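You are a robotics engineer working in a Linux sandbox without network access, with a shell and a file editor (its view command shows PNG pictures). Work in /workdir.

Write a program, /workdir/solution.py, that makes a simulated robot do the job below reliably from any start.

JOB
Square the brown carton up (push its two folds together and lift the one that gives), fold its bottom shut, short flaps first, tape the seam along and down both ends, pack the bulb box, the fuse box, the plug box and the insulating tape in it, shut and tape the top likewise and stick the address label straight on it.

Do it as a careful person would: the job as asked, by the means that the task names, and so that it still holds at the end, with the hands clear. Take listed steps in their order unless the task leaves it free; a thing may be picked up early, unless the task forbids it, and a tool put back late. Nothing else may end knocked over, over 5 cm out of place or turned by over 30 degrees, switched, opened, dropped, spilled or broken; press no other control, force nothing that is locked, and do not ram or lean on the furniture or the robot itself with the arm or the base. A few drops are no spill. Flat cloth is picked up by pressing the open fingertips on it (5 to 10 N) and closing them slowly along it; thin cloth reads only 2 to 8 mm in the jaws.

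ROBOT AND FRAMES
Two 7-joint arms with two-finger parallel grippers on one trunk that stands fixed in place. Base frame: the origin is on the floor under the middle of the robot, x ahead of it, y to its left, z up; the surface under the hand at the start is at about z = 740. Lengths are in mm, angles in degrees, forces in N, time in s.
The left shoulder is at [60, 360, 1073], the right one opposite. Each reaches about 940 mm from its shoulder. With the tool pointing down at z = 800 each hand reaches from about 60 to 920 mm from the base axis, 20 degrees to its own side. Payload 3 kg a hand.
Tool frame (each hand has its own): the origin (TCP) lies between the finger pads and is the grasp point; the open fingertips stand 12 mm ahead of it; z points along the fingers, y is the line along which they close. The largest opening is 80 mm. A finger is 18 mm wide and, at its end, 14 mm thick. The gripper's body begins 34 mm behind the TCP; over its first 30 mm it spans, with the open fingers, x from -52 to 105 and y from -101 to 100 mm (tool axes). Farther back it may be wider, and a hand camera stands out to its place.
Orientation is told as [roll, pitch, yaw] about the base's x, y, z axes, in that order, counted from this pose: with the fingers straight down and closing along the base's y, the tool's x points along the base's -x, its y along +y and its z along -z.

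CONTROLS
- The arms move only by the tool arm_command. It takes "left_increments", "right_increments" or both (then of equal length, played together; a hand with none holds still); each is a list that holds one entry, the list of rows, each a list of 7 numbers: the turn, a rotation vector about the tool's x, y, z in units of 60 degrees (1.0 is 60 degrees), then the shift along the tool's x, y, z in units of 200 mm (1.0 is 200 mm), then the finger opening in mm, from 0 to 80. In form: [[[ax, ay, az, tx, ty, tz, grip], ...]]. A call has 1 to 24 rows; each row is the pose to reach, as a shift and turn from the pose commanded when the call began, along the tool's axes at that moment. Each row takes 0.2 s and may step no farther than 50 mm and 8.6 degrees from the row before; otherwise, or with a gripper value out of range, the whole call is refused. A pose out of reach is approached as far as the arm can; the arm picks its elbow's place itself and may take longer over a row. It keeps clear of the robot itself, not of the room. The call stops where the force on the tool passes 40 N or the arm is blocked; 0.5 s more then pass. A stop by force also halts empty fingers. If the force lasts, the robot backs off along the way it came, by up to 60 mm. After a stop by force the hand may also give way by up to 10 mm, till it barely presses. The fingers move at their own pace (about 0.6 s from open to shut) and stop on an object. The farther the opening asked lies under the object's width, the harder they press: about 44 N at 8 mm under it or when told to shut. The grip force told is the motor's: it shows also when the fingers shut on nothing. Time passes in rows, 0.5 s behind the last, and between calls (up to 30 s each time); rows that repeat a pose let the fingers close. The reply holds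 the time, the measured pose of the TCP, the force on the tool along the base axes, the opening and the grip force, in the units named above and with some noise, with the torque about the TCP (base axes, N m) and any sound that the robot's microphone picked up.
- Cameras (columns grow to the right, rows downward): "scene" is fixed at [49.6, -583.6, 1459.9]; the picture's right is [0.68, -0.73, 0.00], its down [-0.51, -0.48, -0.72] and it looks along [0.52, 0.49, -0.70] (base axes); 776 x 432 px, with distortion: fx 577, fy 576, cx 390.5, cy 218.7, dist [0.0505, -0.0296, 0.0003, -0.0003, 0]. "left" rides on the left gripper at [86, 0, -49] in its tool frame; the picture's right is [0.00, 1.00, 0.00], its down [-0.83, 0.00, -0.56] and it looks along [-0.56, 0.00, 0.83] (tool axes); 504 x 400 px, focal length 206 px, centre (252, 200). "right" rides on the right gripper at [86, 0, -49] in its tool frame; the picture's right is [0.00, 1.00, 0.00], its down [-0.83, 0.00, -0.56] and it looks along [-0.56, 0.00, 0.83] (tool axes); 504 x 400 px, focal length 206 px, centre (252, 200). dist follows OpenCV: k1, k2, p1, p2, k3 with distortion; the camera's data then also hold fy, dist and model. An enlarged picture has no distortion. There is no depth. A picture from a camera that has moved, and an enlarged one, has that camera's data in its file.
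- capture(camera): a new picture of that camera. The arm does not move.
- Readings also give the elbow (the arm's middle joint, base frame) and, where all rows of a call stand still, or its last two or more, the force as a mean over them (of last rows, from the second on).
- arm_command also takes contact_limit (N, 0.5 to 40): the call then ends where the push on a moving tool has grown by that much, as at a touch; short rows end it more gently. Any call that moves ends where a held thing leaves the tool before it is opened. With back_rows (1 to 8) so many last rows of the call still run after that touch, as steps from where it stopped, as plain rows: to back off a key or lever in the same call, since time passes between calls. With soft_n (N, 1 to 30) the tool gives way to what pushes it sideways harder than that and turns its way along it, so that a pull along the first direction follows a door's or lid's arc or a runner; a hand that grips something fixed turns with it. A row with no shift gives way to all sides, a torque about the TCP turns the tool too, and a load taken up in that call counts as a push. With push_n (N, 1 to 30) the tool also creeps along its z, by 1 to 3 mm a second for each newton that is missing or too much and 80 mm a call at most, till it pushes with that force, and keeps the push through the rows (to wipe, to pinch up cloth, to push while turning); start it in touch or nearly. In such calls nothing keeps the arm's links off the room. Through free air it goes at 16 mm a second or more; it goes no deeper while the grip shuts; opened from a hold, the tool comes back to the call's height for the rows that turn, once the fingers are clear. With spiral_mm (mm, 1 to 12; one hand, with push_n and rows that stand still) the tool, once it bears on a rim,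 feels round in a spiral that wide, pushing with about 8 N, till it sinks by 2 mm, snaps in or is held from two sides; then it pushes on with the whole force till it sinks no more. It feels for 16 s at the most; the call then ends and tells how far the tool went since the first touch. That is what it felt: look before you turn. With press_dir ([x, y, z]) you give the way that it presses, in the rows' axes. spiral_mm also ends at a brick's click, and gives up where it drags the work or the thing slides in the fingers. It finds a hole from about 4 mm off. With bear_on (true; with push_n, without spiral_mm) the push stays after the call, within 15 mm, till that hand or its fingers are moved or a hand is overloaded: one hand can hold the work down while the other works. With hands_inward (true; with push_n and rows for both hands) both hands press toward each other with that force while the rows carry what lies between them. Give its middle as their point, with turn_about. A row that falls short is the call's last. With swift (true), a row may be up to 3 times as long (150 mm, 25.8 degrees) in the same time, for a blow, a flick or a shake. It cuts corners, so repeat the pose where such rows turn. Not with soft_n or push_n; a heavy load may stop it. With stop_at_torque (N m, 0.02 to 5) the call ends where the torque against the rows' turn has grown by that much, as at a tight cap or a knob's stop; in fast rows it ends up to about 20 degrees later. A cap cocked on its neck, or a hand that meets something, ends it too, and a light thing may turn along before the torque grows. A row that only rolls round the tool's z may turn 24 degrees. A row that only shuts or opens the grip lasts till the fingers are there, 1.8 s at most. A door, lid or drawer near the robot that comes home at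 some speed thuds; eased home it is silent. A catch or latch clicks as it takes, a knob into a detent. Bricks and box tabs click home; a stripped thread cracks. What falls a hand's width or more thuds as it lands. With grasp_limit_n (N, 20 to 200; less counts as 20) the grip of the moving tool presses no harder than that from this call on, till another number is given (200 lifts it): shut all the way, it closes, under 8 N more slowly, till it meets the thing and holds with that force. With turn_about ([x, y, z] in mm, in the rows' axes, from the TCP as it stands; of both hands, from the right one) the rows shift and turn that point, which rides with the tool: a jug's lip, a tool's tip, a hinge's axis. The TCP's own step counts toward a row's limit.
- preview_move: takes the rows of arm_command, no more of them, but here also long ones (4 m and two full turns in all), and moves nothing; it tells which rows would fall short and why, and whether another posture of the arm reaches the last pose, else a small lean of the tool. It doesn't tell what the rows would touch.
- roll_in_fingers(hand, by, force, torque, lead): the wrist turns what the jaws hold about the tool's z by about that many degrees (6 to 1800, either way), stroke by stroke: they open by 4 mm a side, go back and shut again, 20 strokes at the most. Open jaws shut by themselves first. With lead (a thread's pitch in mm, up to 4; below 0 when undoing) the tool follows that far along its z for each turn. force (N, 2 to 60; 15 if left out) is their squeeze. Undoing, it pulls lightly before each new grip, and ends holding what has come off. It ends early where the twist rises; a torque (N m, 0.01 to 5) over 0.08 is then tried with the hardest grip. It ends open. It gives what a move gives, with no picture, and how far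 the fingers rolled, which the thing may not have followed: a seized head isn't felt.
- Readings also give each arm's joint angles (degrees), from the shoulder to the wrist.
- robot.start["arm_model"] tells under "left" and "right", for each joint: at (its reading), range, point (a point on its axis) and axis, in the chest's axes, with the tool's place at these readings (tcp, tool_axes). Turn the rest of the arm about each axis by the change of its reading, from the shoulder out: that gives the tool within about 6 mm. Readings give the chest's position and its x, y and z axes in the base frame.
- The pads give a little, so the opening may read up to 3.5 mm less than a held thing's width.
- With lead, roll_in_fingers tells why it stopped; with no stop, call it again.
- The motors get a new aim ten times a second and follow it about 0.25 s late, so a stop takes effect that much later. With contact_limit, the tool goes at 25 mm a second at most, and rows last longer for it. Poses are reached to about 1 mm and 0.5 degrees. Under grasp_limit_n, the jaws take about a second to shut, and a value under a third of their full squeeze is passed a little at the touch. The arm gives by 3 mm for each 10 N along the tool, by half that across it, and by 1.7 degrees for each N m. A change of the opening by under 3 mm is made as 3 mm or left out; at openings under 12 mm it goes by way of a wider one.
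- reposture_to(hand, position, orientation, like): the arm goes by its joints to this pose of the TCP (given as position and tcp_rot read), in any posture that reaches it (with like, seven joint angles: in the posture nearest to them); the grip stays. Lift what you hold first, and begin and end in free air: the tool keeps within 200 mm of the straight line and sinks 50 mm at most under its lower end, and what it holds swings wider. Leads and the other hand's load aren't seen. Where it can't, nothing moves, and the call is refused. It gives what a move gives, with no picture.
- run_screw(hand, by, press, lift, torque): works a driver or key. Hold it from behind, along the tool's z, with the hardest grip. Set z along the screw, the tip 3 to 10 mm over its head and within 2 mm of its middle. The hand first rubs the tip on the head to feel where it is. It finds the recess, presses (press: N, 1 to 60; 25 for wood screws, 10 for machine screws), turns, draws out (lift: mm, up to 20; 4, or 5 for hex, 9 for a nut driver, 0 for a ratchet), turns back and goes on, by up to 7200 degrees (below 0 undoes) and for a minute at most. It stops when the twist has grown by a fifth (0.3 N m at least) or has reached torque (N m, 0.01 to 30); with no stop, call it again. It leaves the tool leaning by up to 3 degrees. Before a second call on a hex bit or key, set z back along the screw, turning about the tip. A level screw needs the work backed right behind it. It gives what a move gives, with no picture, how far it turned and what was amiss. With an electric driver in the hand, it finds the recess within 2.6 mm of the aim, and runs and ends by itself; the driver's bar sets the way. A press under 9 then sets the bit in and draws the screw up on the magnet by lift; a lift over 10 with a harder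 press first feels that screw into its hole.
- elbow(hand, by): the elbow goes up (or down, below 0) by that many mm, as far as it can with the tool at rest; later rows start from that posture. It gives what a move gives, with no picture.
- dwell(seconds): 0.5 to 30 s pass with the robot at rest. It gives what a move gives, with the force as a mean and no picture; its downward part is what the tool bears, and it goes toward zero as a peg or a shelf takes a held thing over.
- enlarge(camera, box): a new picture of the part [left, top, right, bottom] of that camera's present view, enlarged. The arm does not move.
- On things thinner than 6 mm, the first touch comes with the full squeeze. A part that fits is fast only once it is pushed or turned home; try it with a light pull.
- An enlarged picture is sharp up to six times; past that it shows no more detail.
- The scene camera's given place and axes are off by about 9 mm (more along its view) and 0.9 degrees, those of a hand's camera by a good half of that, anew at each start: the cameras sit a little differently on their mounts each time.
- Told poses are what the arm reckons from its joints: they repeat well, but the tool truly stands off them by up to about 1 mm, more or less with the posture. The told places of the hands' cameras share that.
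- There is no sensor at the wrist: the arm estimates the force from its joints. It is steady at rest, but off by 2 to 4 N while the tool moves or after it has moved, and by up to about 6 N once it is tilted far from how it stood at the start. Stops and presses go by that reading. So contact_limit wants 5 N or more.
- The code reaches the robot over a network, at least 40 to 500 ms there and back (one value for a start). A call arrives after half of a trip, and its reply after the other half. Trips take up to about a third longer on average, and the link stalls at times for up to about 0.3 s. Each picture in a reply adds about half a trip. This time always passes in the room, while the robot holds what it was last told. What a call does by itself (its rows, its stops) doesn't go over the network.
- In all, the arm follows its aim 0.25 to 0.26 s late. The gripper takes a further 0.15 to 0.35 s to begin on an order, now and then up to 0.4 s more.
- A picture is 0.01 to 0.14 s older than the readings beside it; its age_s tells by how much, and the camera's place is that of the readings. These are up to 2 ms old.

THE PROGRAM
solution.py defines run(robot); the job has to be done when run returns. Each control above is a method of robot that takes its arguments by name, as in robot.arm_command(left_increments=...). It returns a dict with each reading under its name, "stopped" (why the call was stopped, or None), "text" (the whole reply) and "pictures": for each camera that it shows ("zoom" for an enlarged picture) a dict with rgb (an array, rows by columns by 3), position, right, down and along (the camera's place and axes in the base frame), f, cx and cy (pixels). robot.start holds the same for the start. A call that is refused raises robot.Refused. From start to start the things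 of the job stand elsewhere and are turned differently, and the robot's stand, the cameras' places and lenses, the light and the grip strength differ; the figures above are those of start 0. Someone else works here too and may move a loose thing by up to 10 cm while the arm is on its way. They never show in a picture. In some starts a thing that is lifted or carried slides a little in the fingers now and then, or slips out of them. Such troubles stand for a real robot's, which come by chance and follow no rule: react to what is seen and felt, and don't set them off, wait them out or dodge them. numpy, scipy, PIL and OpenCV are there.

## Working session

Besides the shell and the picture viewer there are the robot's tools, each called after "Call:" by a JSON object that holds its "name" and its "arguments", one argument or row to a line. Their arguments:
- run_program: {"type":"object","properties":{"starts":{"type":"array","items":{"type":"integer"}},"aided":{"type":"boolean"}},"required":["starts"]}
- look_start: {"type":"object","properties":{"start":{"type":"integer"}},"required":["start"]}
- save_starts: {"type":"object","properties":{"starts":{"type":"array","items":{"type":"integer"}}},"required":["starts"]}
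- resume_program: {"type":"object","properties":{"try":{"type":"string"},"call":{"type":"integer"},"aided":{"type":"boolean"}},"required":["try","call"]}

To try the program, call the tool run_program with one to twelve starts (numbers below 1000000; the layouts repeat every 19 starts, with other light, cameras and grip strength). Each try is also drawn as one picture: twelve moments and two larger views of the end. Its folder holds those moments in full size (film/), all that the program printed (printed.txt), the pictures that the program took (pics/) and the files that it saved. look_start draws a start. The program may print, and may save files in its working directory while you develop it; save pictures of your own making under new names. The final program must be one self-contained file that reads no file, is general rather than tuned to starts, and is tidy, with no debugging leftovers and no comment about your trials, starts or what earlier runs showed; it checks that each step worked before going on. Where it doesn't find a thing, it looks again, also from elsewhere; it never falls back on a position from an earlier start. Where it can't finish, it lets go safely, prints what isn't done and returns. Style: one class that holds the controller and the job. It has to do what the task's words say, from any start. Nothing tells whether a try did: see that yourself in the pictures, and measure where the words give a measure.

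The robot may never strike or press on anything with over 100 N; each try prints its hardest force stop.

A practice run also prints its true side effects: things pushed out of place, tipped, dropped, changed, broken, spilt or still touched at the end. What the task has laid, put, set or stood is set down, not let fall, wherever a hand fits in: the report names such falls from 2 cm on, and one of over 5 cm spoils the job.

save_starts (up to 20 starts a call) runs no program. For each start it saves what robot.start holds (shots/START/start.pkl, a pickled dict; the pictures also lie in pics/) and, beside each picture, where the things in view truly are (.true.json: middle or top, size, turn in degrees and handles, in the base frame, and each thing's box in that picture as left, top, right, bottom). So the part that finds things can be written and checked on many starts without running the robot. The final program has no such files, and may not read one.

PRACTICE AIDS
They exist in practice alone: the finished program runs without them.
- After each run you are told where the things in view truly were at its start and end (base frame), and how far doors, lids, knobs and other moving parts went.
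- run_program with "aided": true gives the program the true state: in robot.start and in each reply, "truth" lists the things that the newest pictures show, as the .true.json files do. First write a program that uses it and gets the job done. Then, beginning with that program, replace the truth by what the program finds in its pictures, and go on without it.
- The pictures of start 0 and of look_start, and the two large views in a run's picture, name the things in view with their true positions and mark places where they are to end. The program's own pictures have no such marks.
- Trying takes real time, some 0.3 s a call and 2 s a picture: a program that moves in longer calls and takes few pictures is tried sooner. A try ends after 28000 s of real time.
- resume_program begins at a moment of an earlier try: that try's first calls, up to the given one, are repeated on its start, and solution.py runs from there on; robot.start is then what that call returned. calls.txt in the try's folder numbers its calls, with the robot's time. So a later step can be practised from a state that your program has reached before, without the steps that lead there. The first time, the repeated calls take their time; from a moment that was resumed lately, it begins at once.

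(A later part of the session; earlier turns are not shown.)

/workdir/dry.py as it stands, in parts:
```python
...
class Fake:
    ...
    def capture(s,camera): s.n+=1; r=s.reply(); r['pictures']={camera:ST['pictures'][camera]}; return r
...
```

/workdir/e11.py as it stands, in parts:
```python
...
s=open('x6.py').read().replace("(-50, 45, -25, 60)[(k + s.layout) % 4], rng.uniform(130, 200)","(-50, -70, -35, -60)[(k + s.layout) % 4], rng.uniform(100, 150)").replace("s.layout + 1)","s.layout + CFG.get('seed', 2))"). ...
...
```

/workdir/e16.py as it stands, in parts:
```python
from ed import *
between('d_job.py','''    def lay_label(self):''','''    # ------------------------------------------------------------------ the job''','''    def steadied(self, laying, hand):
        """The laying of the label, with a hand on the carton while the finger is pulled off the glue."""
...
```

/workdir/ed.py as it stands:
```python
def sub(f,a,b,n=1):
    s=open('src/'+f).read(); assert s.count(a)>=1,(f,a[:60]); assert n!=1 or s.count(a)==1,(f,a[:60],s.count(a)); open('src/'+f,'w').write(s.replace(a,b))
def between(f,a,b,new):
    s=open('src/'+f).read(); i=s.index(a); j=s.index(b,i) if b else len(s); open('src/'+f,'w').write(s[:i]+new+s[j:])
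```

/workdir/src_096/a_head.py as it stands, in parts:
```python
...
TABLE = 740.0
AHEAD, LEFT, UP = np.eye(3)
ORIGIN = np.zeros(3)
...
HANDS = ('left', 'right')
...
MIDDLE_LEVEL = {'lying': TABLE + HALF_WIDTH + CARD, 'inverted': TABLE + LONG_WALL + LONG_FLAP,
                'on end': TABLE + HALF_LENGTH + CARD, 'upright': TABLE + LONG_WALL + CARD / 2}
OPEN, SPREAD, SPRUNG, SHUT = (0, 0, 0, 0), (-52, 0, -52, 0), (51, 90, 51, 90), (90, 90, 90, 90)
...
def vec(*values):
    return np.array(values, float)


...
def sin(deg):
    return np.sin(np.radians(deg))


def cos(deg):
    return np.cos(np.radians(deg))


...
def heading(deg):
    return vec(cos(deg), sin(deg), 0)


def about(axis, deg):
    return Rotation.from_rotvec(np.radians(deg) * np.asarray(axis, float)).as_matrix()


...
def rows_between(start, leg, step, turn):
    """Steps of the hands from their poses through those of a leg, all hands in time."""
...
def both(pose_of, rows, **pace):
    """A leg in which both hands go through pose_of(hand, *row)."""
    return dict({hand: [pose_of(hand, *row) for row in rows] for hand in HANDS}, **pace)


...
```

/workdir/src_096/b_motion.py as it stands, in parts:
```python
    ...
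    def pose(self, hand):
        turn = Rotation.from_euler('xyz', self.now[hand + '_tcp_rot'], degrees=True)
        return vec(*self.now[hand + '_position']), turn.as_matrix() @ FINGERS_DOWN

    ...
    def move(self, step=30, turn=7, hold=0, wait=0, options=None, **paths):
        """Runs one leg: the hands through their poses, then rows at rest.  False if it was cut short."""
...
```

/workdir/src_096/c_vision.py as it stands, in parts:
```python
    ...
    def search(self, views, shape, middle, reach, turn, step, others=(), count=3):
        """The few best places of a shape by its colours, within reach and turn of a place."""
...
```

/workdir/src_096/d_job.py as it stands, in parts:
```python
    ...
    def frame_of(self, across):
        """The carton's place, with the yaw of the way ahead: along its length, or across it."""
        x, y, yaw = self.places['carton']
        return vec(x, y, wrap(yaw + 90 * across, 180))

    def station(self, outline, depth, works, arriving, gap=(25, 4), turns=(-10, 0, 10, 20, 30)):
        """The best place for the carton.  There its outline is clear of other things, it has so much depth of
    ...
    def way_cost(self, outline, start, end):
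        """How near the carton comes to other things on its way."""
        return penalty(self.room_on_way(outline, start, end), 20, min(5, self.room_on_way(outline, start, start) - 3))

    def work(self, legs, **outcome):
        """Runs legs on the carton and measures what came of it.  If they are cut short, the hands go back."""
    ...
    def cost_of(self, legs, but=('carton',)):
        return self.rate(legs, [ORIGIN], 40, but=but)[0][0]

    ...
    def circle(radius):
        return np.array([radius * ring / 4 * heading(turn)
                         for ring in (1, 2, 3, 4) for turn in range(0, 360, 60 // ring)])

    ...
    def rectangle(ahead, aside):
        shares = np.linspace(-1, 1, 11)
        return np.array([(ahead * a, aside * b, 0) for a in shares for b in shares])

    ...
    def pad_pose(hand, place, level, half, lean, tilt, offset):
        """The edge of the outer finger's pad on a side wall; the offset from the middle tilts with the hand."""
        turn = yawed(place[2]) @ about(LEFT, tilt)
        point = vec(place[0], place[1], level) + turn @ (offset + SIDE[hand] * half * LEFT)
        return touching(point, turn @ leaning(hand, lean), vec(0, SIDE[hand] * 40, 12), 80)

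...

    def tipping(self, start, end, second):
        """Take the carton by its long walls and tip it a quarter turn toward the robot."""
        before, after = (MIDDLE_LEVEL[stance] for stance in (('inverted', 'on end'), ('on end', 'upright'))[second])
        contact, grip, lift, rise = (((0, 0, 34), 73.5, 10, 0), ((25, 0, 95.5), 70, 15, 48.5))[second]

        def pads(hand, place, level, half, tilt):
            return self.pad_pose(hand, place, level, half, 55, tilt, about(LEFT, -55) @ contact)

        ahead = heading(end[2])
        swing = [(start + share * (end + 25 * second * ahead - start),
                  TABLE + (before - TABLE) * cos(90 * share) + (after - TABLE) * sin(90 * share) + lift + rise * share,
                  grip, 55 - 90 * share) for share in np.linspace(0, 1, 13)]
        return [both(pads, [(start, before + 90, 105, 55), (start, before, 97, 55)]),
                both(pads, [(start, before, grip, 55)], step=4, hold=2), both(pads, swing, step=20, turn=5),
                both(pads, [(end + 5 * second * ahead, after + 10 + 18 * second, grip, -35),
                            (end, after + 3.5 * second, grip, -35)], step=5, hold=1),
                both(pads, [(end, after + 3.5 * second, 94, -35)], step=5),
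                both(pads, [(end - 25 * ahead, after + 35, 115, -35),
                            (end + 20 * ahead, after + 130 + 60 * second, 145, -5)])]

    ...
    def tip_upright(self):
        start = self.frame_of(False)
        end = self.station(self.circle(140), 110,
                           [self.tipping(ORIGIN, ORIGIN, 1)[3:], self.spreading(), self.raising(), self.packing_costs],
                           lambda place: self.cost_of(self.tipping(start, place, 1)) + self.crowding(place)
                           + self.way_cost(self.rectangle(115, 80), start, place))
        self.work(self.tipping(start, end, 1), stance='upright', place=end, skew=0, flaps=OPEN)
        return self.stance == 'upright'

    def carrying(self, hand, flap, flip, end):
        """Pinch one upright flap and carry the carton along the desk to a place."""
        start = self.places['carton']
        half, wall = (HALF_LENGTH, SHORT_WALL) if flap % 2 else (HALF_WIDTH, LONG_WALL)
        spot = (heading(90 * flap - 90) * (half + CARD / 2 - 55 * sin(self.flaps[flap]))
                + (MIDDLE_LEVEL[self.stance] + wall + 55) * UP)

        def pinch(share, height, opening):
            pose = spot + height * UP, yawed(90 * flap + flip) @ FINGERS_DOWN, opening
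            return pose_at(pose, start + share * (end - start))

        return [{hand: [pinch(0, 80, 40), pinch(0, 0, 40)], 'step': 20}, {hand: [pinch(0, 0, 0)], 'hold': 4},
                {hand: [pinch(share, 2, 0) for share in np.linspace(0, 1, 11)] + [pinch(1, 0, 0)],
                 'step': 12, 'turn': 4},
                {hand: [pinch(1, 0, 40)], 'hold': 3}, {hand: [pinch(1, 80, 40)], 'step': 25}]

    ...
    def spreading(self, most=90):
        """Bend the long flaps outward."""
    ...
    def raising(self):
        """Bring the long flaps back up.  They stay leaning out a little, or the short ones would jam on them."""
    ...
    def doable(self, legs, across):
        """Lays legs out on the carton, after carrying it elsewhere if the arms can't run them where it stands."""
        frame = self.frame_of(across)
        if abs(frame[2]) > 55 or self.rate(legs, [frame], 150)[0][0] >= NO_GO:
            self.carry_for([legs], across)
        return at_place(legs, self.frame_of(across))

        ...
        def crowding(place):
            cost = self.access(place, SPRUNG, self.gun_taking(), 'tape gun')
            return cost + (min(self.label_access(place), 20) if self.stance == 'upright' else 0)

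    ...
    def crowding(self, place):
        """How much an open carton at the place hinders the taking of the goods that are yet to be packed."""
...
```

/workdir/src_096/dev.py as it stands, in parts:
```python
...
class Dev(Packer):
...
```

```bash
cd /workdir && for f in runs/09[056]_start*/log.txt; do echo -n "${f:5:11} "; grep -A1 -E "^# PHASE [78]" $f | grep station | tr '\n' ' '; grep -A30 "PHASE 8" $f | grep "carton upright" | head -1 | cut -c17-75; done; cat dr.sh
```

```text
090_start40 # station [540 -259.3 0 ] # station [595 -187.3 0 ]  [599.8 -187.1 0.1] moved [4.8 0.2 0.1] err [0.3 -0.6 0.1] 
090_start41 # station [516 -277.1 0 ] # station [586 -229.1 0 ]  [580 -229.5 -2.4] moved [-6 -0.3 -2.4] err [0.5 1.5 -0.4] 
090_start42 # station [516 -274.6 0 ] # station [586 -250.6 0 ]  [583.1 -249.2 0.1] moved [-2.9 1.5 0.1] err [0.1 0.8 0.1] 
090_start44 # station [507 -305.8 0 ] # station [532 -257.8 0 ]  [535.9 -257 0.1] moved [3.9 0.9 0.1] err [-0.6 1 0.1] skew
090_start46 # station [531 -274.2 0 ] # station [571 -226.2 0 ]  [575 -224.9 0.2] moved [4 1.4 0.2] err [-1.5 0.1 0.2] skew
090_start48 # station [552 -207 0] # station [592 -231 0]  [579.7 -231.9 -1.6] moved [-12.3 -0.9 -1.6] err [0.2 -0.9 
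090_start50 # station [492 -367.5 0 ] # station [562 -295.5 0 ]  [551.4 -296.8 -2.7] moved [-10.6 -1.4 -2.7] err [-0.1 1.2 
090_start52 # station [519 -248.3 0 ] # station [544 -152.3 0 ]  [539.2 -153.1 -1 ] moved [-4.8 -0.9 -1 ] err [-3.3 0.9 0 ]
090_start53 # station [522 -325.3 20 ] # station [547 -301.3 0 ]  [546 -303.3 -2 ] moved [-1 -2.1 -2 ] err [0 1.2 -0 ] skew 
090_start54 # station [480 -374.1 0 ] # station [595 -302.1 0 ]  [597.6 -300.5 0.1] moved [2.6 1.6 0.1] err [0.1 1.5 0.1] s
095_start57 # station [510 -332.3 0 ] # station [565 -236.3 0 ]  [554.7 -238.1 -1.8] moved [-10.3 -1.8 -1.8] err [0.7 -0.1 
095_start58 # station [480 -374.7 0 ] # station [580 -302.7 0 ]  [568.8 -302.5 -1.5] moved [-11.2 0.1 -1.5] err [-1.2 0.5 0
095_start62 # station [498 -345.8 0 ] # station [583 -201.8 0 ]  [580.7 -202 -1 ] moved [-2.3 -0.2 -1 ] err [-1.3 1.5 -0 ] 
095_start64 # station [474 -252.9 20 ] # station [514 -156.9 0 ]  [513.9 -158.4 -0.9] moved [-0.1 -1.5 -0.9] err [1.4 0.6 0.
095_start65 # station [531 -275.8 0 ] # station [571 -227.8 0 ]  [562.2 -230 -3.5] moved [-8.8 -2.2 -3.5] err [0.7 2 0.5] s
095_start66 # station [519 -225.2 30 ] # station [544 -225.2 0 ]  [541.7 -227.2 -1.2] moved [-2.3 -2 -1.2] err [-0.3 -0.2 -0
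095_start68 # station [483 -370.6 0 ] # station [583 -322.6 0 ]  [582.3 -323.6 -0.4] moved [-0.7 -1 -0.4] err [0.8 -0.1 -0.
095_start70 # station [567 -181 0] # station [592 -181 0]  [588.8 -181.2 -0.3] moved [-3.2 -0.1 -0.3] err [-1.2 -0.2 
095_start74 # station [504 -348.8 0 ] # station [544 -276.8 0 ]  [544.7 -276 0.3] moved [0.7 0.9 0.3] err [-1.3 0 0.3] skew
095_start75 # station [522 -226.5 30 ] # station [547 -202.5 0 ]  [545.8 -201.7 -0.6] moved [-1.2 0.7 -0.6] err [0.3 2.3 0.4
096_start78 # station [540 -257.9 0 ] # station [595 -185.9 0 ]  [591.9 -185.8 -0.5] moved [-3.1 0.1 -0.5] err [-0.6 0.7 -0
096_start79 # station [516 -277.3 0 ] # station [586 -253.3 0 ] # station [586 -253.3 0 ]  [581.8 -256.6 -3.4] moved [-4.2 -3.4 -3.4] err [0.3 -1.1 -
096_start80 # station [516 -275.5 0 ] # station [586 -251.5 0 ]  [575.1 -251.6 -1.6] moved [-10.9 -0.1 -1.6] err [-0.9 1.9 
096_start82 # station [507 -305.7 0 ] # station [532 -257.7 0 ]  [535.7 -256.5 0.3] moved [3.7 1.2 0.3] err [-0.8 1 0.3] sk
096_start84 # station [531 -275.5 0 ] # station [571 -227.5 0 ]  [576.6 -226.5 0.3] moved [5.6 1 0.3] err [0.1 0.5 0.3] ske
096_start86 # station [564 -182.8 0 ] # station [604 -230.8 0 ]  [605.8 -230.6 -0.2] moved [1.8 0.2 -0.2] err [-2.2 0.4 -0.
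096_start88 # station [492 -367.1 0 ] # station [562 -295.1 0 ]  [559.7 -296 -0.7] moved [-2.3 -0.9 -0.7] err [-0.3 0.5 0.3
096_start90 # station [519 -249 0] # station [544 -153 0]  [530.5 -155.9 -1.9] moved [-13.5 -3 -1.9] err [-2.5 -0.4 0
096_start91 # station [507 -277.4 20 ] # station [547 -301.4 0 ]  [545 -301.1 0 ] moved [-2 0.3 0 ] err [-1.5 -0.1 0 ] skew 
096_start92 # station [481.9 -374.3 0 ] # station [582 -302.3 0 ]  [572.8 -303.4 -2.5] moved [-9.2 -1 -2.5] err [1.3 1.1 0.5]
#!/bin/bash
# dr.sh 'list' : dry run on two cpus
python3 dry2.py "list($1)[::2]" > d0.txt 2>&1 & python3 dry2.py "list($1)[1::2]" > d1.txt 2>&1; wait; cat d0.txt d1.txt | grep -v -i -e gimbal -e as_euler | sort -n -s -k1,1 | cut -c1-${2:-330}
```

```bash
cd /workdir && python3 - <<'E'
from ed import *
between('d_job.py','    def tipping(self','        before, after', '''    def tipping(self, start, end, second):
        """Take the carton by its long walls and tip it a quarter turn toward the robot.  The second time it hangs
        from the pads and lands on an edge, so they swing out ahead and come down on an arc round that edge."""
''') if 0 else None
sub('d_job.py','''        """Take the carton by its long walls and tip it a quarter turn toward the robot."""
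''','''        """Take the carton by its long walls and tip it a quarter turn toward the robot.  The second time it hangs
        from the pads and lands on an edge, so they swing out ahead and come down on an arc round that edge."""
''')
sub('d_job.py','''        swing = [(start + share * (end + 25 * second * ahead - start),
''','''        swing = [(start + min(share * (1 + second / 2), 1) * (end - start)
                  + second * np.interp(12 * share, (0, 8, 11), (0, 95, 25)) * ahead,
''')
sub('d_job.py','''        end = self.station(self.circle(140), 110,
''','''        swinging_flap = np.array([(230, aside, 95) for aside in (-75, 0, 75)])
        end = self.station(np.vstack([self.circle(140), swinging_flap]), 110,
''')
E
cat > x11.py <<'E'
class Exp(Dev):
    def play(s, legs):
        for leg in legs:
            if len(leg.get('left', [])) == 13:
                rows = rows_between(s.aim, {h: leg[h] for h in HANDS}, leg['step'], leg['turn'])
                n = len(rows['left']); s.log('rows', n)
                for a, b in [(0, 8), (8, 12)] + [(i, min(i + 2, n)) for i in range(12, n, 2)]:
                    ok = s.move(step=25, turn=6, **{h: rows[h][a:b] for h in HANDS})
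                    s.L.capture(camera='scene'); T = s.L.truth
                    p, ax = s.pose('right'); pad = p + ax @ vec(0, -40, 12)
                    g = lambda k: vec(*T[k]['centre']) - pad if T.get(k, {}).get('n') == s.L.n else None
                    s.log(a, b, ok, 'pad', pad, *[f'{k} {g(k)}' for k in ('back wall', 'left wall', 'right wall', 'brown carton')])
                    if not ok: raise SystemExit
            else: Dev.play(s, [leg])
E
python3 mk.py from=096_start79:8 n=1 exp=x11.py
```

```text
096_start79 call 383
```

Call:
{"name": "resume_program", "arguments": {
  "try": "096_start79",
  "call": 383,
  "aided": true
}}

```text
start 79: the program ran to its end; ended at 771 s after 38 calls; force stops 0; side effects: none; picture: runs/099_start79/film.png
truly, at the start (base frame, mm): brown carton middle [533.0, -130.0, 742.0], turned -90.0 degrees; bulb box middle [385.0, 41.0, 760.0], turned 112.0 degrees; brown carton inside top [488.0, -130.0, 818.0], turned -90.0 degrees; fuse box middle [397.0, 190.0, 752.0], turned -20.0 degrees; plug box middle [570.0, 162.0, 760.0], turned 89.0 degrees; insulating tape middle [552.0, 32.0, 749.0], turned -89.0 degrees; address label middle [658.0, 125.0, 815.0], turned -90.0 degrees; label feeder middle [684.0, 125.0, 777.0], turned -90.0 degrees; brown carton back wall middle [533.0, -280.0, 751.0], turned to 178.0 degrees (shut 90.0, open 0.0); brown carton back top flap middle [622.0, -280.0, 751.0], turned to 0.0 degrees (shut 90.0, open 0.0); brown carton right wall middle [533.0, -315.0, 744.0], turned to 2.0 degrees (shut 90.0, open 0.0); brown carton right top flap middle [618.0, -315.0, 744.0], turned to -0.0 degrees (shut 90.0, open 0.0); brown carton front top flap middle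 [622.0, -130.0, 742.0], turned to 0.0 degrees (shut 90.0, open 0.0); brown carton back bottom flap middle [444.0, -280.0, 751.0], turned to 0.0 degrees (shut 90.0, open 0.0); brown carton left wall middle [533.0, -95.0, 748.0], turned to 2.0 degrees (shut 90.0, open 0.0); brown carton left top flap middle [618.0, -95.0, 748.0], turned to 0.0 degrees (shut 90.0, open 0.0)
truly, at the end (base frame, mm): brown carton middle [573.0, -177.0, 792.0], turned -2.0 degrees; bulb box middle [385.0, 41.0, 760.0], turned 112.0 degrees; fuse box middle [397.0, 190.0, 752.0], turned -20.0 degrees; plug box middle [570.0, 162.0, 760.0], turned 89.0 degrees; insulating tape middle [552.0, 32.0, 749.0], turned -89.0 degrees; address label middle [658.0, 125.0, 815.0], turned -90.0 degrees; brown carton front top flap middle [573.0, -177.0, 881.0], turned to 0.7 degrees (shut 90.0, open 0.0); brown carton back top flap middle [573.0, -330.0, 881.0], turned to 0.8 degrees (shut 90.0, open 0.0); brown carton left top flap middle [463.0, -249.0, 877.0], turned to 1.5 degrees (shut 90.0, open 0.0); brown carton right top flap middle [684.0, -258.0, 877.0], turned to 1.3 degrees (shut 90.0, open 0.0); brown carton back wall middle [573.0, -331.0, 792.0], turned to 92.5 degrees (shut 90.0, open 0.0); brown carton left wall middle [462.0, -249.0, 792.0], turned to 87.5 degrees (shut 90.0, open 0.0); red tape gun middle [556.0, -532.0, 769.0], turned 10.0 degrees; brown carton right wall middle [685.0, -259.0, 792.0], turned to 87.5 degrees (shut 90.0, open 0.0); brown carton front bottom flap middle [572.0, -215.0, 742.0], turned to 90.2 degrees (shut 90.0, open 0.0); brown carton back bottom flap middle [575.0, -292.0, 742.0], turned to 90.2 degrees (shut 90.0, open 0.0)
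truly, parts that move: brown carton back wall turns from 90 (shut) to 0 (open) degrees: 178 at the start, 92.5 to 178 on the way, 92.5 at the end; brown carton back top flap turns from 90 (shut) to 0 (open) degrees: 0 at the start, 0 to 0.8 on the way, 0.8 at the end; brown carton right wall turns from 90 (shut) to 0 (open) degrees: 2 at the start, 2 to 87.5 on the way, 87.5 at the end; brown carton right top flap turns from 90 (shut) to 0 (open) degrees: -0 at the start, -0 to 1.3 on the way, 1.3 at the end; brown carton front top flap turns from 90 (shut) to 0 (open) degrees: 0 at the start, 0 to 0.7 on the way, 0.7 at the end; brown carton back bottom flap turns from 90 (shut) to 0 (open) degrees: 0 at the start, 0 to 90.3 on the way, 90.2 at the end; brown carton left wall turns from 90 (shut) to 0 (open) degrees: 2 at the start, 2 to 87.5 on the way, 87.5 at the end; brown carton left top flap turns from 90 (shut) to 0 (open) degrees: 0 at the start, 0 to 9.9 on the way, 1.5 at the end
```

```bash
cd /workdir && sed -E 's/ T\[[^]]*\] w80.0 g[0-9]+ q\[[^]]*\]//g' runs/099_start79/log.txt | grep -v -E "capture|repost" | cut -c1-230
```

```text
# PHASE 8 tipping it upright
# station [586 -253.3 0 ]
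390 arm_com t741   |l [573 -197 972] [-55 55 0] F[1 0 1] |r [574 -364 973] [55 55 1] F[0 -1 0]
391 arm_com t743   |l [576 -217 971] [-54 55 1] F[-1 18 3] |r [576 -346 972] [53 55 -1] F[2 -17 -1]
# rows 28
392 arm_com t745   |l [590 -205 1024] [-54 29 0] F[0 16 1] |r [589 -335 1026] [53 28 0] F[0 -17 -2]
# 0 8 True pad [570.2 -348.7 991.1] back wall [-3.2 -3.3 -99.1] left wall [-31.2 79.7 7.9] right wall None brown carton [-0.2 150.7 -101.1]
394 arm_com t747   |l [598 -198 1023] [-54 14 0] F[-1 14 1] |r [596 -327 1024] [53 14 0] F[2 -16 -1]
# 8 12 True pad [587 -341.4 985.5] back wall [1 -5.6 -96.5] left wall [-31 80.4 6.5] right wall None brown carton [4 148.4 -102.5]
396 arm_com t748   |l [602 -194 1015] [-54 6 0] F[0 14 2] |r [600 -324 1017] [54 6 -1] F[1 -16 0]
# 12 14 True pad [595.7 -337.9 977.7] back wall [4.3 -6.1 -95.7] left wall [-30.7 80.9 5.3] right wall None brown carton [8.3 146.9 -102.7]
398 arm_com t749   |l [607 -191 1004] [-54 -1 0] F[-1 13 0] |r [605 -320 1006] [54 -1 -1] F[3 -16 0]
# 14 16 True pad [606.1 -334.2 966.3] back wall [11.9 -7.8 -95.3] left wall [-31.1 80.2 2.7] right wall None brown carton [14.9 146.2 -103.3]
400 arm_com t750   |l [598 -189 993] [-54 -8 0] F[0 12 3] |r [596 -318 994] [54 -7 0] F[3 -16 1]
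# 16 18 True pad [600.9 -332.1 954.4] back wall [18.1 -2.9 -90.4] left wall [-32.9 79.1 7.6] right wall None brown carton [17.1 151.1 -92.4]
402 arm_com t751   |l [574 -189 984] [-54 -12 0] F[0 13 6] |r [571 -318 983] [54 -13 0] F[1 -15 2]
# 18 20 True pad [579.6 -332.1 944.8] back wall [28.4 -1.9 -84.8] left wall [-34.6 80.1 8.2] right wall None brown carton [27.4 152.1 -84.8]
404 arm_com t752   |l [549 -188 969] [-54 -17 0] F[-1 15 5] |r [547 -317 969] [54 -18 0] F[2 -14 1]
# 20 22 True pad [558.8 -331.3 931.8] back wall [36.2 -1.7 -73.8] left wall [-37.8 80.3 10.2] right wall None brown carton [35.2 151.3 -75.8]
406 arm_com t754   |l [527 -188 954] [-54 -23 0] F[0 13 2] |r [524 -317 955] [54 -23 0] F[1 -16 0]
# 22 24 True pad [539.4 -331.1 918.8] back wall [45.6 -1.9 -65.8] left wall [-39.4 80.1 5.2] right wall None brown carton [44.6 151.1 -68.8]
408 arm_com t754   |l [504 -188 938] [-54 -28 0] F[0 14 1] |r [502 -317 939] [54 -28 0] F[2 -15 -1]
# 24 26 True pad [520 -331.2 904.3] back wall [54 -1.8 -59.3] left wall [-40 79.2 -0.3] right wall None brown carton [53 151.2 -62.3]
410 arm_com t756   |l [495 -189 912] [-54 -35 0] F[2 14 1] |r [493 -317 914] [54 -35 0] F[1 -15 0]
# 26 28 True pad [515.6 -331.1 881.7] back wall [63.4 -1.9 -49.7] left wall [-39.6 79.1 -7.7] right wall None brown carton [62.4 152.1 -51.7]
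412 arm_com t759   |l [469 -189 852] [-53 -36 -1] F[-1 13 4] |r [468 -317 854] [54 -35 0] F[2 -16 2]
413 arm_com t761   |l [468 -173 854] [-55 -35 0] F[1 0 0] |r [468 -334 853] [55 -35 0] F[2 1 0]
414 arm_com t764   |l [533 -122 1092] [-55 -5 0] F[1 0 0] |r [533 -386 1091] [55 -5 0] F[1 -2 -2]
419 arm_com t771   |l [519 -127 1119] [0 -1 -62] F[0 1 -1] |r [510 -375 1118] [0 -1 58] F[1 1 0]
420 enlarge t0 {'camera': 'left'} 
421 enlarge t0 {'camera': 'right'} 
# carton upright [574.2 -254.3 -2.8] moved [-11.8 -1.1 -2.8] err [1.2 -0.3 -0.8] skew -2.8 [0 3 1 2] up0.78 W88/92/88 F1/1/1/2 z792.0 tilt90
# PHASE 9 spreading the flaps
```

```bash
cd /workdir && cp src_096/d_job.py src/d_job.py && python3 - <<'E'
import re
s=open('src/d_job.py').read()
a=s.index('    def tipping(self'); b=s.index('    def carrying(self')
s=s[:a]+'''    def tipping(self, start, end, second):
        """Take the carton by its long walls and tip it a quarter turn toward the robot.  The second time it hangs
        from the pads and lands on an edge, which would jam on the desk unless they come down on an arc round it."""
        before, after = (MIDDLE_LEVEL[stance] for stance in (('inverted', 'on end'), ('on end', 'upright'))[second])
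        contact, grip = (((0, 0, 34), 73.5), ((25, 0, 95.5), 70))[second]
        ahead = heading(end[2])

        def pads(hand, place, level, half, tilt, offset=contact):
            return self.pad_pose(hand, place, level, half, 55, tilt, about(LEFT, -55) @ offset)

        if second:
            swing = [(start, before + 15, grip, 55), ((start + end) / 2 + 40 * ahead, before + 28, grip, 30),
                     (end + 25 * ahead, TABLE + 232, grip, 5, ORIGIN),
                     *((end + (28 - 223 * sin(angle)) * ahead, TABLE + 223 * cos(angle), grip, 5 - angle / 2, ORIGIN)
                       for angle in range(5, 46, 5)), (end + 5 * ahead, after + 28, grip, -35)]
        else:
            swing = [(start + share * (end - start),
                      TABLE + (before - TABLE) * cos(90 * share) + (after - TABLE) * sin(90 * share) + 10,
                      grip, 55 - 90 * share) for share in np.linspace(0, 1, 13)]
        return [both(pads, [(start, before + 90, 105, 55), (start, before, 97, 55)]),
                both(pads, [(start, before, grip, 55)], step=4, hold=2), both(pads, swing, step=20, turn=5),
                both(pads, [swing[-1], (end, after + 3.5 * second, grip, -35)], step=5, hold=1),
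                both(pads, [(end, after + 3.5 * second, 94, -35)], step=5),
                both(pads, [(end - 25 * ahead, after + 35, 115, -35),
                            (end + 20 * ahead, after + 130 + 60 * second, 145, -5)])]

    def tip_on_end(self):
        self.doable(self.tipping(ORIGIN, ORIGIN, 0)[:2], False)
        start = self.frame_of(False)
        end = self.station(self.rectangle(150, 85), 70,
                           [self.tipping(ORIGIN, ORIGIN, 0)[3:], self.tipping(ORIGIN, 25 * AHEAD, 1)[:3]],
                           lambda place: self.cost_of(self.tipping(start, place, 0))
                           + self.way_cost(self.rectangle(125, 80), start, place))
        self.work(self.tipping(start, end, 0), stance='on end', place=end + (0, 0, 180), skew=0, flaps=OPEN)
        return self.stance == 'on end'

    def tip_upright(self):
        start = self.frame_of(False)
        swinging_flap = [(ahead, aside, height) for ahead, height in ((190, 45), (245, 150)) for aside in (-75, 0, 75)]
        end = self.station(np.vstack([self.circle(140), swinging_flap]), 110,
                           [self.tipping(ORIGIN, ORIGIN, 1)[3:], self.spreading(), self.raising(), self.packing_costs],
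                           lambda place: self.cost_of(self.tipping(start, place, 1)) + self.crowding(place)
                           + self.way_cost(self.rectangle(115, 80), start, place))
        self.work(self.tipping(start, end, 1), stance='upright', place=end, skew=0, flaps=OPEN)
        return self.stance == 'upright'

'''+s[b:]
open('src/d_job.py','w').write(s)
E
sed -i 's/\[(0, 8), (8, 12)\]/[(0, 8), (8, 12)]/' x11.py; python3 mk.py from=096_start79:8 n=1 exp=x11.py
```

```text
096_start79 call 383
```

Call:
{"name": "resume_program", "arguments": {
  "try": "096_start79",
  "call": 383,
  "aided": true
}}

```text
start 79: the program ran to its end; ended at 767 s after 44 calls; force stops 0; side effects: none; picture: runs/100_start79/film.png
truly, at the start (base frame, mm): brown carton middle [533.0, -130.0, 742.0], turned -90.0 degrees; bulb box middle [385.0, 41.0, 760.0], turned 112.0 degrees; brown carton inside top [488.0, -130.0, 818.0], turned -90.0 degrees; fuse box middle [397.0, 190.0, 752.0], turned -20.0 degrees; plug box middle [570.0, 162.0, 760.0], turned 89.0 degrees; insulating tape middle [552.0, 32.0, 749.0], turned -89.0 degrees; address label middle [658.0, 125.0, 815.0], turned -90.0 degrees; label feeder middle [684.0, 125.0, 777.0], turned -90.0 degrees; brown carton back wall middle [533.0, -280.0, 751.0], turned to 178.0 degrees (shut 90.0, open 0.0); brown carton back top flap middle [622.0, -280.0, 751.0], turned to 0.0 degrees (shut 90.0, open 0.0); brown carton right wall middle [533.0, -315.0, 744.0], turned to 2.0 degrees (shut 90.0, open 0.0); brown carton right top flap middle [618.0, -315.0, 744.0], turned to -0.0 degrees (shut 90.0, open 0.0); brown carton front top flap middle [622.0, -130.0, 742.0], turned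 to 0.0 degrees (shut 90.0, open 0.0); brown carton back bottom flap middle [444.0, -280.0, 751.0], turned to 0.0 degrees (shut 90.0, open 0.0); brown carton left wall middle [533.0, -95.0, 748.0], turned to 2.0 degrees (shut 90.0, open 0.0); brown carton left top flap middle [618.0, -95.0, 748.0], turned to 0.0 degrees (shut 90.0, open 0.0)
truly, at the end (base frame, mm): brown carton middle [580.0, -179.0, 792.0], turned -2.0 degrees; bulb box middle [385.0, 41.0, 760.0], turned 112.0 degrees; fuse box middle [397.0, 190.0, 752.0], turned -20.0 degrees; plug box middle [570.0, 162.0, 760.0], turned 89.0 degrees; insulating tape middle [552.0, 32.0, 749.0], turned -89.0 degrees; address label middle [658.0, 125.0, 815.0], turned -90.0 degrees; brown carton front top flap middle [580.0, -179.0, 881.0], turned to 0.7 degrees (shut 90.0, open 0.0); brown carton back top flap middle [582.0, -332.0, 881.0], turned to 0.8 degrees (shut 90.0, open 0.0); brown carton left top flap middle [469.0, -252.0, 877.0], turned to 0.0 degrees (shut 90.0, open 0.0); brown carton right top flap middle [692.0, -259.0, 877.0], turned to 1.3 degrees (shut 90.0, open 0.0); brown carton back wall middle [582.0, -332.0, 792.0], turned to 92.5 degrees (shut 90.0, open 0.0); brown carton left wall middle [469.0, -252.0, 792.0], turned to 87.5 degrees (shut 90.0, open 0.0); red tape gun middle [556.0, -532.0, 769.0], turned 10.0 degrees; brown carton right wall middle [693.0, -259.0, 792.0], turned to 87.5 degrees (shut 90.0, open 0.0); brown carton back bottom flap middle [583.0, -294.0, 742.0], turned to 90.2 degrees (shut 90.0, open 0.0); brown carton front bottom flap middle [579.0, -217.0, 742.0], turned to 90.2 degrees (shut 90.0, open 0.0)
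truly, parts that move: brown carton back wall turns from 90 (shut) to 0 (open) degrees: 178 at the start, 92.5 to 178 on the way, 92.5 at the end; brown carton back top flap turns from 90 (shut) to 0 (open) degrees: 0 at the start, 0 to 0.8 on the way, 0.8 at the end; brown carton right wall turns from 90 (shut) to 0 (open) degrees: 2 at the start, 2 to 87.5 on the way, 87.5 at the end; brown carton right top flap turns from 90 (shut) to 0 (open) degrees: -0 at the start, -0 to 1.3 on the way, 1.3 at the end; brown carton front top flap turns from 90 (shut) to 0 (open) degrees: 0 at the start, 0 to 0.7 on the way, 0.7 at the end; brown carton back bottom flap turns from 90 (shut) to 0 (open) degrees: 0 at the start, 0 to 90.3 on the way, 90.2 at the end; brown carton left wall turns from 90 (shut) to 0 (open) degrees: 2 at the start, 2 to 87.5 on the way, 87.5 at the end; brown carton left top flap turns from 90 (shut) to 0 (open) degrees: 0 at the start, 0 to 0 on the way, 0 at the end
```

```bash
cd /workdir && sed -E 's/ T\[[^]]*\] w80.0 g[0-9]+//g; s/ right wall.*//' runs/100_start79/log.txt | grep -v -E "capture|repost" | cut -c1-230; python3 mk.py from=096_start79:8 n=1
```

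```text
# PHASE 8 tipping it upright
# station [586 -253.3 0 ]
390 arm_com t736   |l [574 -197 971] [-55 55 1] F[0 1 0] q[43 47 -14 78 85 81 28] |r [575 -365 972] [55 55 1] F[3 0 -2] q[-13 33 -5 97 44 110 2]
391 arm_com t738   |l [577 -216 972] [-54 55 1] F[0 17 2] q[45 50 -15 72 85 82 31] |r [576 -346 971] [53 55 -1] F[4 -18 -4] q[-12 32 -4 98 44 108 3]
# rows 33
392 arm_com t740   |l [605 -197 1012] [-54 20 0] F[0 16 2] q[51 39 -19 83 79 62 6] |r [604 -326 1013] [53 20 0] F[1 -17 -2] q[-10 17 -2 110 49 87 -21]
# 0 8 True pad [590.5 -340.3 976.1] back wall [3.5 -4.7 -98.1] left wall [-30.5 80.3 5.9]
394 arm_com t742   |l [608 -189 1006] [-54 4 0] F[0 14 2] q[56 36 -21 89 82 51 -10] |r [606 -318 1007] [54 4 -1] F[3 -14 0] q[-10 12 -1 118 54 76 -36]
# 8 12 True pad [603.5 -332.3 967.8] back wall [1.5 -7.7 -94.8] left wall [-30.5 80.3 6.2]
396 arm_com t743   |l [589 -190 1003] [-54 1 0] F[-1 13 8] q[58 33 -20 94 84 47 -14] |r [588 -320 1004] [53 1 -1] F[4 -16 7] q[-10 9 -1 124 56 73 -40]
# 12 14 True pad [587 -334 964.2] back wall [8 -7 -95.2] left wall [-31 81 4.8]
398 arm_com t744   |l [567 -189 998] [-54 -1 0] F[-1 14 4] q[59 30 -19 99 86 43 -19] |r [566 -319 1000] [54 -2 -1] F[3 -15 3] q[-10 6 -1 129 57 72 -44]
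# 14 16 True pad [566.6 -332.9 960.6] back wall [18.4 -6.1 -90.6] left wall [-30.6 80.9 4.4]
400 arm_com t745   |l [546 -190 994] [-54 -4 0] F[-1 14 5] q[61 28 -18 102 89 39 -24] |r [546 -319 995] [54 -4 -1] F[1 -17 4] q[-10 2 -1 134 58 70 -48]
# 16 18 True pad [548.5 -333.5 956.1] back wall [26.5 -6.5 -88.1] left wall [-32.5 80.5 2.9]
402 arm_com t746   |l [527 -189 985] [-54 -6 0] F[-1 15 2] q[64 26 -19 106 93 36 -29] |r [526 -318 986] [54 -6 -1] F[3 -15 0] q[-11 0 -1 138 60 68 -53]
# 18 20 True pad [530 -331.9 946.9] back wall [38 -6.1 -84.9] left wall [-32 79.9 -0.9]
404 arm_com t747   |l [507 -189 978] [-54 -9 0] F[-2 15 4] q[65 25 -18 109 98 33 -35] |r [506 -318 979] [54 -9 -1] F[3 -17 2] q[-11 -3 -2 143 62 66 -57]
# 20 22 True pad [512.4 -332.5 940 ] back wall [45.6 -5.5 -81 ] left wall [-31.4 79.5 -4 ]
406 arm_com t748   |l [488 -190 967] [-54 -11 0] F[-2 14 6] q[66 24 -16 111 103 30 -42] |r [487 -319 969] [53 -12 -1] F[0 -18 4] q[-11 -5 -2 147 64 64 -61]
# 22 24 True pad [495.1 -333 930.4] back wall [52.9 -5 -76.4] left wall [-32.1 80 -7.4]
408 arm_com t750   |l [471 -188 954] [-54 -14 0] F[-2 15 3] q[67 24 -16 113 109 27 -49] |r [470 -318 956] [54 -14 0] F[4 -17 0] q[-11 -6 -2 150 66 63 -67]
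# 24 26 True pad [479.7 -331.6 918.1] back wall [60.3 -4.4 -71.1] left wall [-30.7 79.6 -11.1]
410 arm_com t750   |l [455 -189 941] [-54 -16 0] F[0 17 2] q[68 24 -15 114 117 26 -58] |r [454 -317 943] [54 -16 0] F[1 -17 1] q[-11 -7 -2 154 68 62 -72]
# 26 28 True pad [464.6 -331.6 905.5] back wall [67.4 -4.4 -65.5] left wall [-29.6 79.6 -13.5]
412 arm_com t752   |l [454 -188 920] [-54 -22 0] F[0 15 1] q[70 26 -16 114 127 25 -71] |r [453 -317 923] [54 -22 0] F[1 -17 -1] q[-10 -4 -2 155 74 60 -83]
# 28 30 True pad [467.8 -331.1 886.1] back wall [76.2 -3.9 -56.1] left wall [-27.8 79.1 -18.1]
414 arm_com t753   |l [468 -189 890] [-53 -30 0] F[-2 15 1] q[72 32 -20 112 140 28 -88] |r [467 -317 894] [54 -31 0] F[2 -17 0] q[-10 3 -2 154 84 59 -99]
# 30 32 True pad [486.7 -331.2 859.9] back wall [84.3 -3.8 -43.9] left wall [-24.7 79.2 -22.9]
416 arm_com t754   |l [474 -188 876] [-54 -35 0] F[0 14 0] q[73 34 -22 111 146 30 -96] |r [473 -317 879] [54 -35 0] F[1 -16 0] q[-10 6 -2 153 89 60 -107]
# 32 33 True pad [495.8 -330.9 846.9] back wall [87.2 -4.1 -36.9] left wall [-22.8 78.9 -23.9]
418 arm_com t756   |l [469 -188 851] [-53 -35 0] F[0 14 0] q[73 37 -22 111 149 32 -98] |r [469 -317 855] [54 -35 0] F[1 -16 2] q[-11 11 -2 152 90 60 -111]
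419 arm_com t757   |l [468 -172 853] [-55 -35 0] F[0 0 0] q[73 35 -22 115 148 36 -99] |r [468 -334 853] [55 -35 0] F[2 0 -1] q[-12 12 -4 150 86 63 -111]
420 arm_com t760   |l [532 -122 1091] [-55 -5 0] F[1 0 2] q[61 10 -21 114 78 40 -18] |r [532 -386 1091] [55 -5 0] F[1 -2 -2] q[-15 -4 -7 128 51 84 -43]
425 arm_com t767   |l [518 -127 1119] [0 -1 -62] F[0 -1 0] q[36 20 13 84 -4 75 -13] |r [510 -374 1119] [0 -1 58] F[1 0 0] q[-8 -19 6 132 3 67 -62]
426 enlarge t0 {'camera': 'left'} 
427 enlarge t0 {'camera': 'right'} 
# carton upright [581.3 -256.5 -2 ] moved [-4.7 -3.3 -2 ] err [0.3 -1 -0 ] skew -2.5 [0 2 1 0] up0.80 W88/92/88 F1/1/1/0 z792.0 tilt90
# PHASE 9 spreading the flaps
096_start79 call 383
```

```bash
cd /workdir && sed -i 's/(28 - 223 \* sin(angle)) \* ahead, TABLE + 223 \* cos(angle)/(28 - 225 * sin(angle)) * ahead, TABLE + 225 * cos(angle)/' src/d_job.py && python3 mk.py from=096_start79:8 n=1
```

```text
096_start79 call 383
```

Call:
{"name": "resume_program", "arguments": {
  "try": "096_start79",
  "call": 383,
  "aided": true
}}

```text
start 79: the program ran to its end; ended at 760 s after 20 calls; force stops 0; side effects: none; picture: runs/101_start79/film.png
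truly, at the start (base frame, mm): brown carton middle [533.0, -130.0, 742.0], turned -90.0 degrees; bulb box middle [385.0, 41.0, 760.0], turned 112.0 degrees; brown carton inside top [488.0, -130.0, 818.0], turned -90.0 degrees; fuse box middle [397.0, 190.0, 752.0], turned -20.0 degrees; plug box middle [570.0, 162.0, 760.0], turned 89.0 degrees; insulating tape middle [552.0, 32.0, 749.0], turned -89.0 degrees; address label middle [658.0, 125.0, 815.0], turned -90.0 degrees; label feeder middle [684.0, 125.0, 777.0], turned -90.0 degrees; brown carton back wall middle [533.0, -280.0, 751.0], turned to 178.0 degrees (shut 90.0, open 0.0); brown carton back top flap middle [622.0, -280.0, 751.0], turned to 0.0 degrees (shut 90.0, open 0.0); brown carton right wall middle [533.0, -315.0, 744.0], turned to 2.0 degrees (shut 90.0, open 0.0); brown carton right top flap middle [618.0, -315.0, 744.0], turned to -0.0 degrees (shut 90.0, open 0.0); brown carton front top flap middle [622.0, -130.0, 742.0], turned to 0.0 degrees (shut 90.0, open 0.0); brown carton back bottom flap middle [444.0, -280.0, 751.0], turned to 0.0 degrees (shut 90.0, open 0.0); brown carton left wall middle [533.0, -95.0, 748.0], turned to 2.0 degrees (shut 90.0, open 0.0); brown carton left top flap middle [618.0, -95.0, 748.0], turned to 0.0 degrees (shut 90.0, open 0.0)
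truly, at the end (base frame, mm): brown carton middle [582.0, -178.0, 792.0], turned -1.0 degrees; bulb box middle [385.0, 41.0, 760.0], turned 112.0 degrees; fuse box middle [397.0, 190.0, 752.0], turned -20.0 degrees; plug box middle [570.0, 162.0, 760.0], turned 89.0 degrees; insulating tape middle [552.0, 32.0, 749.0], turned -89.0 degrees; address label middle [658.0, 125.0, 815.0], turned -90.0 degrees; brown carton front top flap middle [582.0, -179.0, 881.0], turned to 0.7 degrees (shut 90.0, open 0.0); brown carton back top flap middle [585.0, -331.0, 881.0], turned to 0.8 degrees (shut 90.0, open 0.0); brown carton left top flap middle [472.0, -253.0, 877.0], turned to 0.0 degrees (shut 90.0, open 0.0); brown carton right top flap middle [695.0, -257.0, 877.0], turned to 1.3 degrees (shut 90.0, open 0.0); brown carton back wall middle [585.0, -332.0, 792.0], turned to 92.5 degrees (shut 90.0, open 0.0); brown carton left wall middle [472.0, -253.0, 792.0], turned to 87.5 degrees (shut 90.0, open 0.0); red tape gun middle [556.0, -532.0, 769.0], turned 10.0 degrees; brown carton front bottom flap middle [581.0, -216.0, 742.0], turned to 90.3 degrees (shut 90.0, open 0.0); brown carton left bottom flap middle [510.0, -252.0, 746.0], turned to 90.0 degrees (shut 90.0, open 0.0); brown carton back bottom flap middle [586.0, -294.0, 742.0], turned to 90.3 degrees (shut 90.0, open 0.0)
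truly, parts that move: brown carton back wall turns from 90 (shut) to 0 (open) degrees: 178 at the start, 92.5 to 178 on the way, 92.5 at the end; brown carton back top flap turns from 90 (shut) to 0 (open) degrees: 0 at the start, 0 to 0.8 on the way, 0.8 at the end; brown carton right wall turns from 90 (shut) to 0 (open) degrees: 2 at the start, 2 to 2 on the way, 2 at the end; brown carton right top flap turns from 90 (shut) to 0 (open) degrees: -0 at the start, -0 to 1.3 on the way, 1.3 at the end; brown carton front top flap turns from 90 (shut) to 0 (open) degrees: 0 at the start, 0 to 0.7 on the way, 0.7 at the end; brown carton back bottom flap turns from 90 (shut) to 0 (open) degrees: 0 at the start, 0 to 90.3 on the way, 90.3 at the end; brown carton left wall turns from 90 (shut) to 0 (open) degrees: 2 at the start, 2 to 87.5 on the way, 87.5 at the end; brown carton left top flap turns from 90 (shut) to 0 (open) degrees: 0 at the start, 0 to 0 on the way, 0 at the end
```

```bash
cd /workdir && python3 mk.py >/dev/null; (LAST=20 FIRST=0 ./dr.sh 'range(19)' 460 > dryall.txt 2>&1 &) ; cat > t37.py <<'E'
import glob,re,sys,collections,numpy as np
pat=sys.argv[1] if len(sys.argv)>1 else '09[056]'
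M=collections.defaultdict(list); ev=[]
for f in sorted(glob.glob(f'runs/{pat}_start*/log.txt')):
    tag=f[5:].split('/')[0].replace('_start',':'); ph=-1; best={}
    for l in open(f):
        m=re.match(r'# PHASE (\d+)',l)
        if m: ph=int(m[1]); continue
        if l.startswith('#'):
            if re.search('NOT OK|FAIL|RETRACE|LETGO|RIGHT',l): ev.append((tag,ph,l[2:70].strip()))
            continue
        if 'STOP' in l and 'contact_limit' not in l: ev.append((tag,ph,l[l.index('STOP'):][:80]))
        if 'thud' in l: ev.append((tag,ph,'thud '+l.split()[0]))
        for F in re.findall(r' F\[([^]]*)\]',l):
            v=np.linalg.norm([float(x) for x in F.split()])
            if v>best.get(ph,(0,))[0]: best[ph]=(round(v),l.split()[0])
    for p,(v,n) in best.items(): M[p].append((v,tag,n))
for p in sorted(M):
    a=sorted(M[p],reverse=True); print(p,'median',a[len(a)//2][0],'top',a[:4])
for e in ev: print(*e)
E
python3 t37.py
```

```text
0 median 4 top [(5, '096:78', '50'), (5, '095:66', '26'), (5, '090:54', '34'), (5, '090:46', '3')]
1 median 31 top [(33, '096:91', '79'), (33, '096:88', '82'), (33, '095:75', '88'), (33, '095:74', '79')]
2 median 12 top [(18, '090:50', '105'), (17, '090:44', '105'), (17, '090:42', '106'), (17, '090:41', '104')]
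3 median 6 top [(8, '095:65', '116'), (8, '090:41', '117'), (7, '096:86', '117'), (7, '096:80', '119')]
4 median 9 top [(12, '090:50', '150'), (12, '090:41', '145'), (11, '096:92', '147'), (11, '096:78', '149')]
5 median 11 top [(16, '095:64', '226'), (13, '096:86', '188'), (13, '090:46', '196'), (12, '096:92', '238')]
6 median 5 top [(5, '090:40', '274')]
7 median 12 top [(17, '090:42', '257'), (16, '095:58', '260'), (16, '090:53', '258'), (15, '096:78', '257')]
8 median 19 top [(23, '095:66', '282'), (22, '096:92', '329'), (22, '095:68', '283'), (22, '090:42', '277')]
9 median 6 top [(9, '096:78', '293'), (9, '095:64', '314'), (9, '090:50', '305'), (8, '095:75', '312')]
10 median 4 top [(6, '095:58', '314'), (5, '096:88', '315'), (5, '096:79', '442'), (5, '095:68', '334')]
11 median 4 top [(7, '096:79', '455'), (5, '095:58', '333'), (4, '096:88', '337'), (4, '096:86', '323')]
12 median 5 top [(17, '095:70', '365'), (15, '095:74', '371'), (14, '090:54', '412'), (8, '090:50', '363')]
13 median 4 top [(14, '095:66', '454'), (10, '090:46', '433'), (7, '095:68', '425'), (6, '096:84', '381')]
14 median 5 top [(8, '090:41', '403'), (7, '096:84', '397'), (7, '096:78', '388'), (7, '095:58', '396')]
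15 median 7 top [(10, '090:46', '476'), (9, '096:92', '483'), (9, '096:86', '419'), (9, '096:84', '424')]
16 median 8 top [(11, '095:70', '460'), (11, '090:50', '454'), (10, '096:80', '450'), (10, '095:75', '499')]
17 median 11 top [(15, '090:42', '529'), (14, '096:86', '492'), (14, '095:57', '513'), (13, '096:80', '512')]
18 median 13 top [(17, '096:80', '621'), (17, '090:48', '606'), (16, '095:70', '634'), (15, '096:88', '618')]
19 median 8 top [(8, '095:58', '753'), (8, '090:46', '692'), (6, '090:40', '660')]
20 median 2 top [(4, '096:88', '637'), (4, '096:78', '630'), (4, '095:70', '655'), (4, '095:58', '761')]
090:40 5 STOP stopped in row 3 (right hand): the held thing left the tool; the commanded 
090:40 5 thud 235
090:40 5 FAIL RuntimeError('stopped in row 3 (right hand): the held thing lef
090:40 5 LETGO ('right', 'tape gun')
090:40 17 STOP stopped (right hand): the held thing left the tool; the commanded pose is n
090:40 17 FAIL RuntimeError('stopped (right hand): the held thing left the too
090:40 17 LETGO ('right', 'tape gun')
090:41 13 RETRACE
090:44 12 RETRACE
090:46 12 RETRACE
090:46 12 STOP stopped in row 4 (right hand): the held thing left the tool; the commanded 
090:46 12 FAIL RuntimeError('stopped in row 4 (right hand): the held thing lef
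090:46 12 LETGO ('right', 'plug box')
090:46 17 STOP stopped (right hand): the held thing left the tool; the commanded pose is n
090:46 17 thud 594
090:46 17 FAIL RuntimeError('stopped (right hand): the held thing left the too
090:46 17 LETGO ('right', 'tape gun')
090:52 12 RETRACE
090:52 12 RETRACE
090:52 12 RETRACE
090:52 12 RETRACE
090:52 12 NOT OK
090:52 12 RETRACE
090:52 12 RETRACE
090:52 12 RETRACE
090:52 12 RETRACE
090:52 12 NOT OK
090:52 12 RETRACE
090:52 12 RETRACE
090:52 12 RETRACE
090:52 12 RETRACE
090:52 12 NOT OK
090:52 12 RETRACE
090:52 12 RETRACE
090:52 12 RETRACE
090:52 12 RETRACE
090:52 12 NOT OK
090:53 10 RETRACE
090:54 12 RETRACE
095:58 17 STOP stopped (right hand): the held thing left the tool; the commanded pose is n
095:58 17 thud 542
095:58 17 FAIL RuntimeError('stopped (right hand): the held thing left the too
095:58 17 LETGO ('right', 'tape gun')
095:58 19 RIGHT 180
095:58 19 STOP stopped in row 6 (right hand): the held thing left the tool; the commanded 
095:58 19 thud 693
095:58 19 FAIL RuntimeError('stopped in row 6 (right hand): the held thing lef
095:58 19 LETGO ('right', 'tape gun')
095:58 19 RIGHT 180
095:65 10 RETRACE
095:65 10 RETRACE
095:65 10 RETRACE
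095:65 10 RETRACE
095:65 10 NOT OK
095:65 10 RETRACE
095:65 10 RETRACE
095:65 10 RETRACE
095:65 10 RETRACE
095:65 10 NOT OK
095:65 10 RETRACE
095:65 10 RETRACE
095:65 10 RETRACE
095:65 10 RETRACE
095:65 10 NOT OK
095:65 10 RETRACE
095:65 10 RETRACE
095:65 10 RETRACE
095:65 10 RETRACE
095:65 10 NOT OK
095:66 11 RETRACE
095:66 11 RETRACE
095:66 11 STOP stopped (right hand): the held thing left the tool; the commanded pose is n
095:66 11 thud 362
095:66 11 FAIL RuntimeError('stopped (right hand): the held thing left the too
095:66 11 LETGO ('right', 'fuse box')
095:68 10 RETRACE
095:68 11 STOP stopped in row 6 (right hand): the held thing left the tool; the commanded 
095:68 11 FAIL RuntimeError('stopped in row 6 (right hand): the held thing lef
095:68 11 LETGO ('right', 'fuse box')
095:74 11 RETRACE
095:74 17 STOP stopped in row 5 (right hand): the held thing left the tool; the commanded 
095:74 17 FAIL RuntimeError('stopped in row 5 (right hand): the held thing lef
095:74 17 LETGO ('right', 'tape gun')
095:75 13 STOP stopped in row 6 (right hand): the held thing left the tool; the commanded 
095:75 13 FAIL RuntimeError('stopped in row 6 (right hand): the held thing lef
095:75 13 LETGO ('right', 'insulating tape')
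096:79 5 NOT OK
096:79 8 STOP stopped in row 24 (right hand): the force on the tool passed its limit at 5
096:79 8 RETRACE
096:79 8 NOT OK
096:92 5 STOP stopped in row 4 (right hand): the held thing left the tool; the commanded 
096:92 5 FAIL RuntimeError('stopped in row 4 (right hand): the held thing lef
096:92 5 LETGO ('right', 'tape gun')
```

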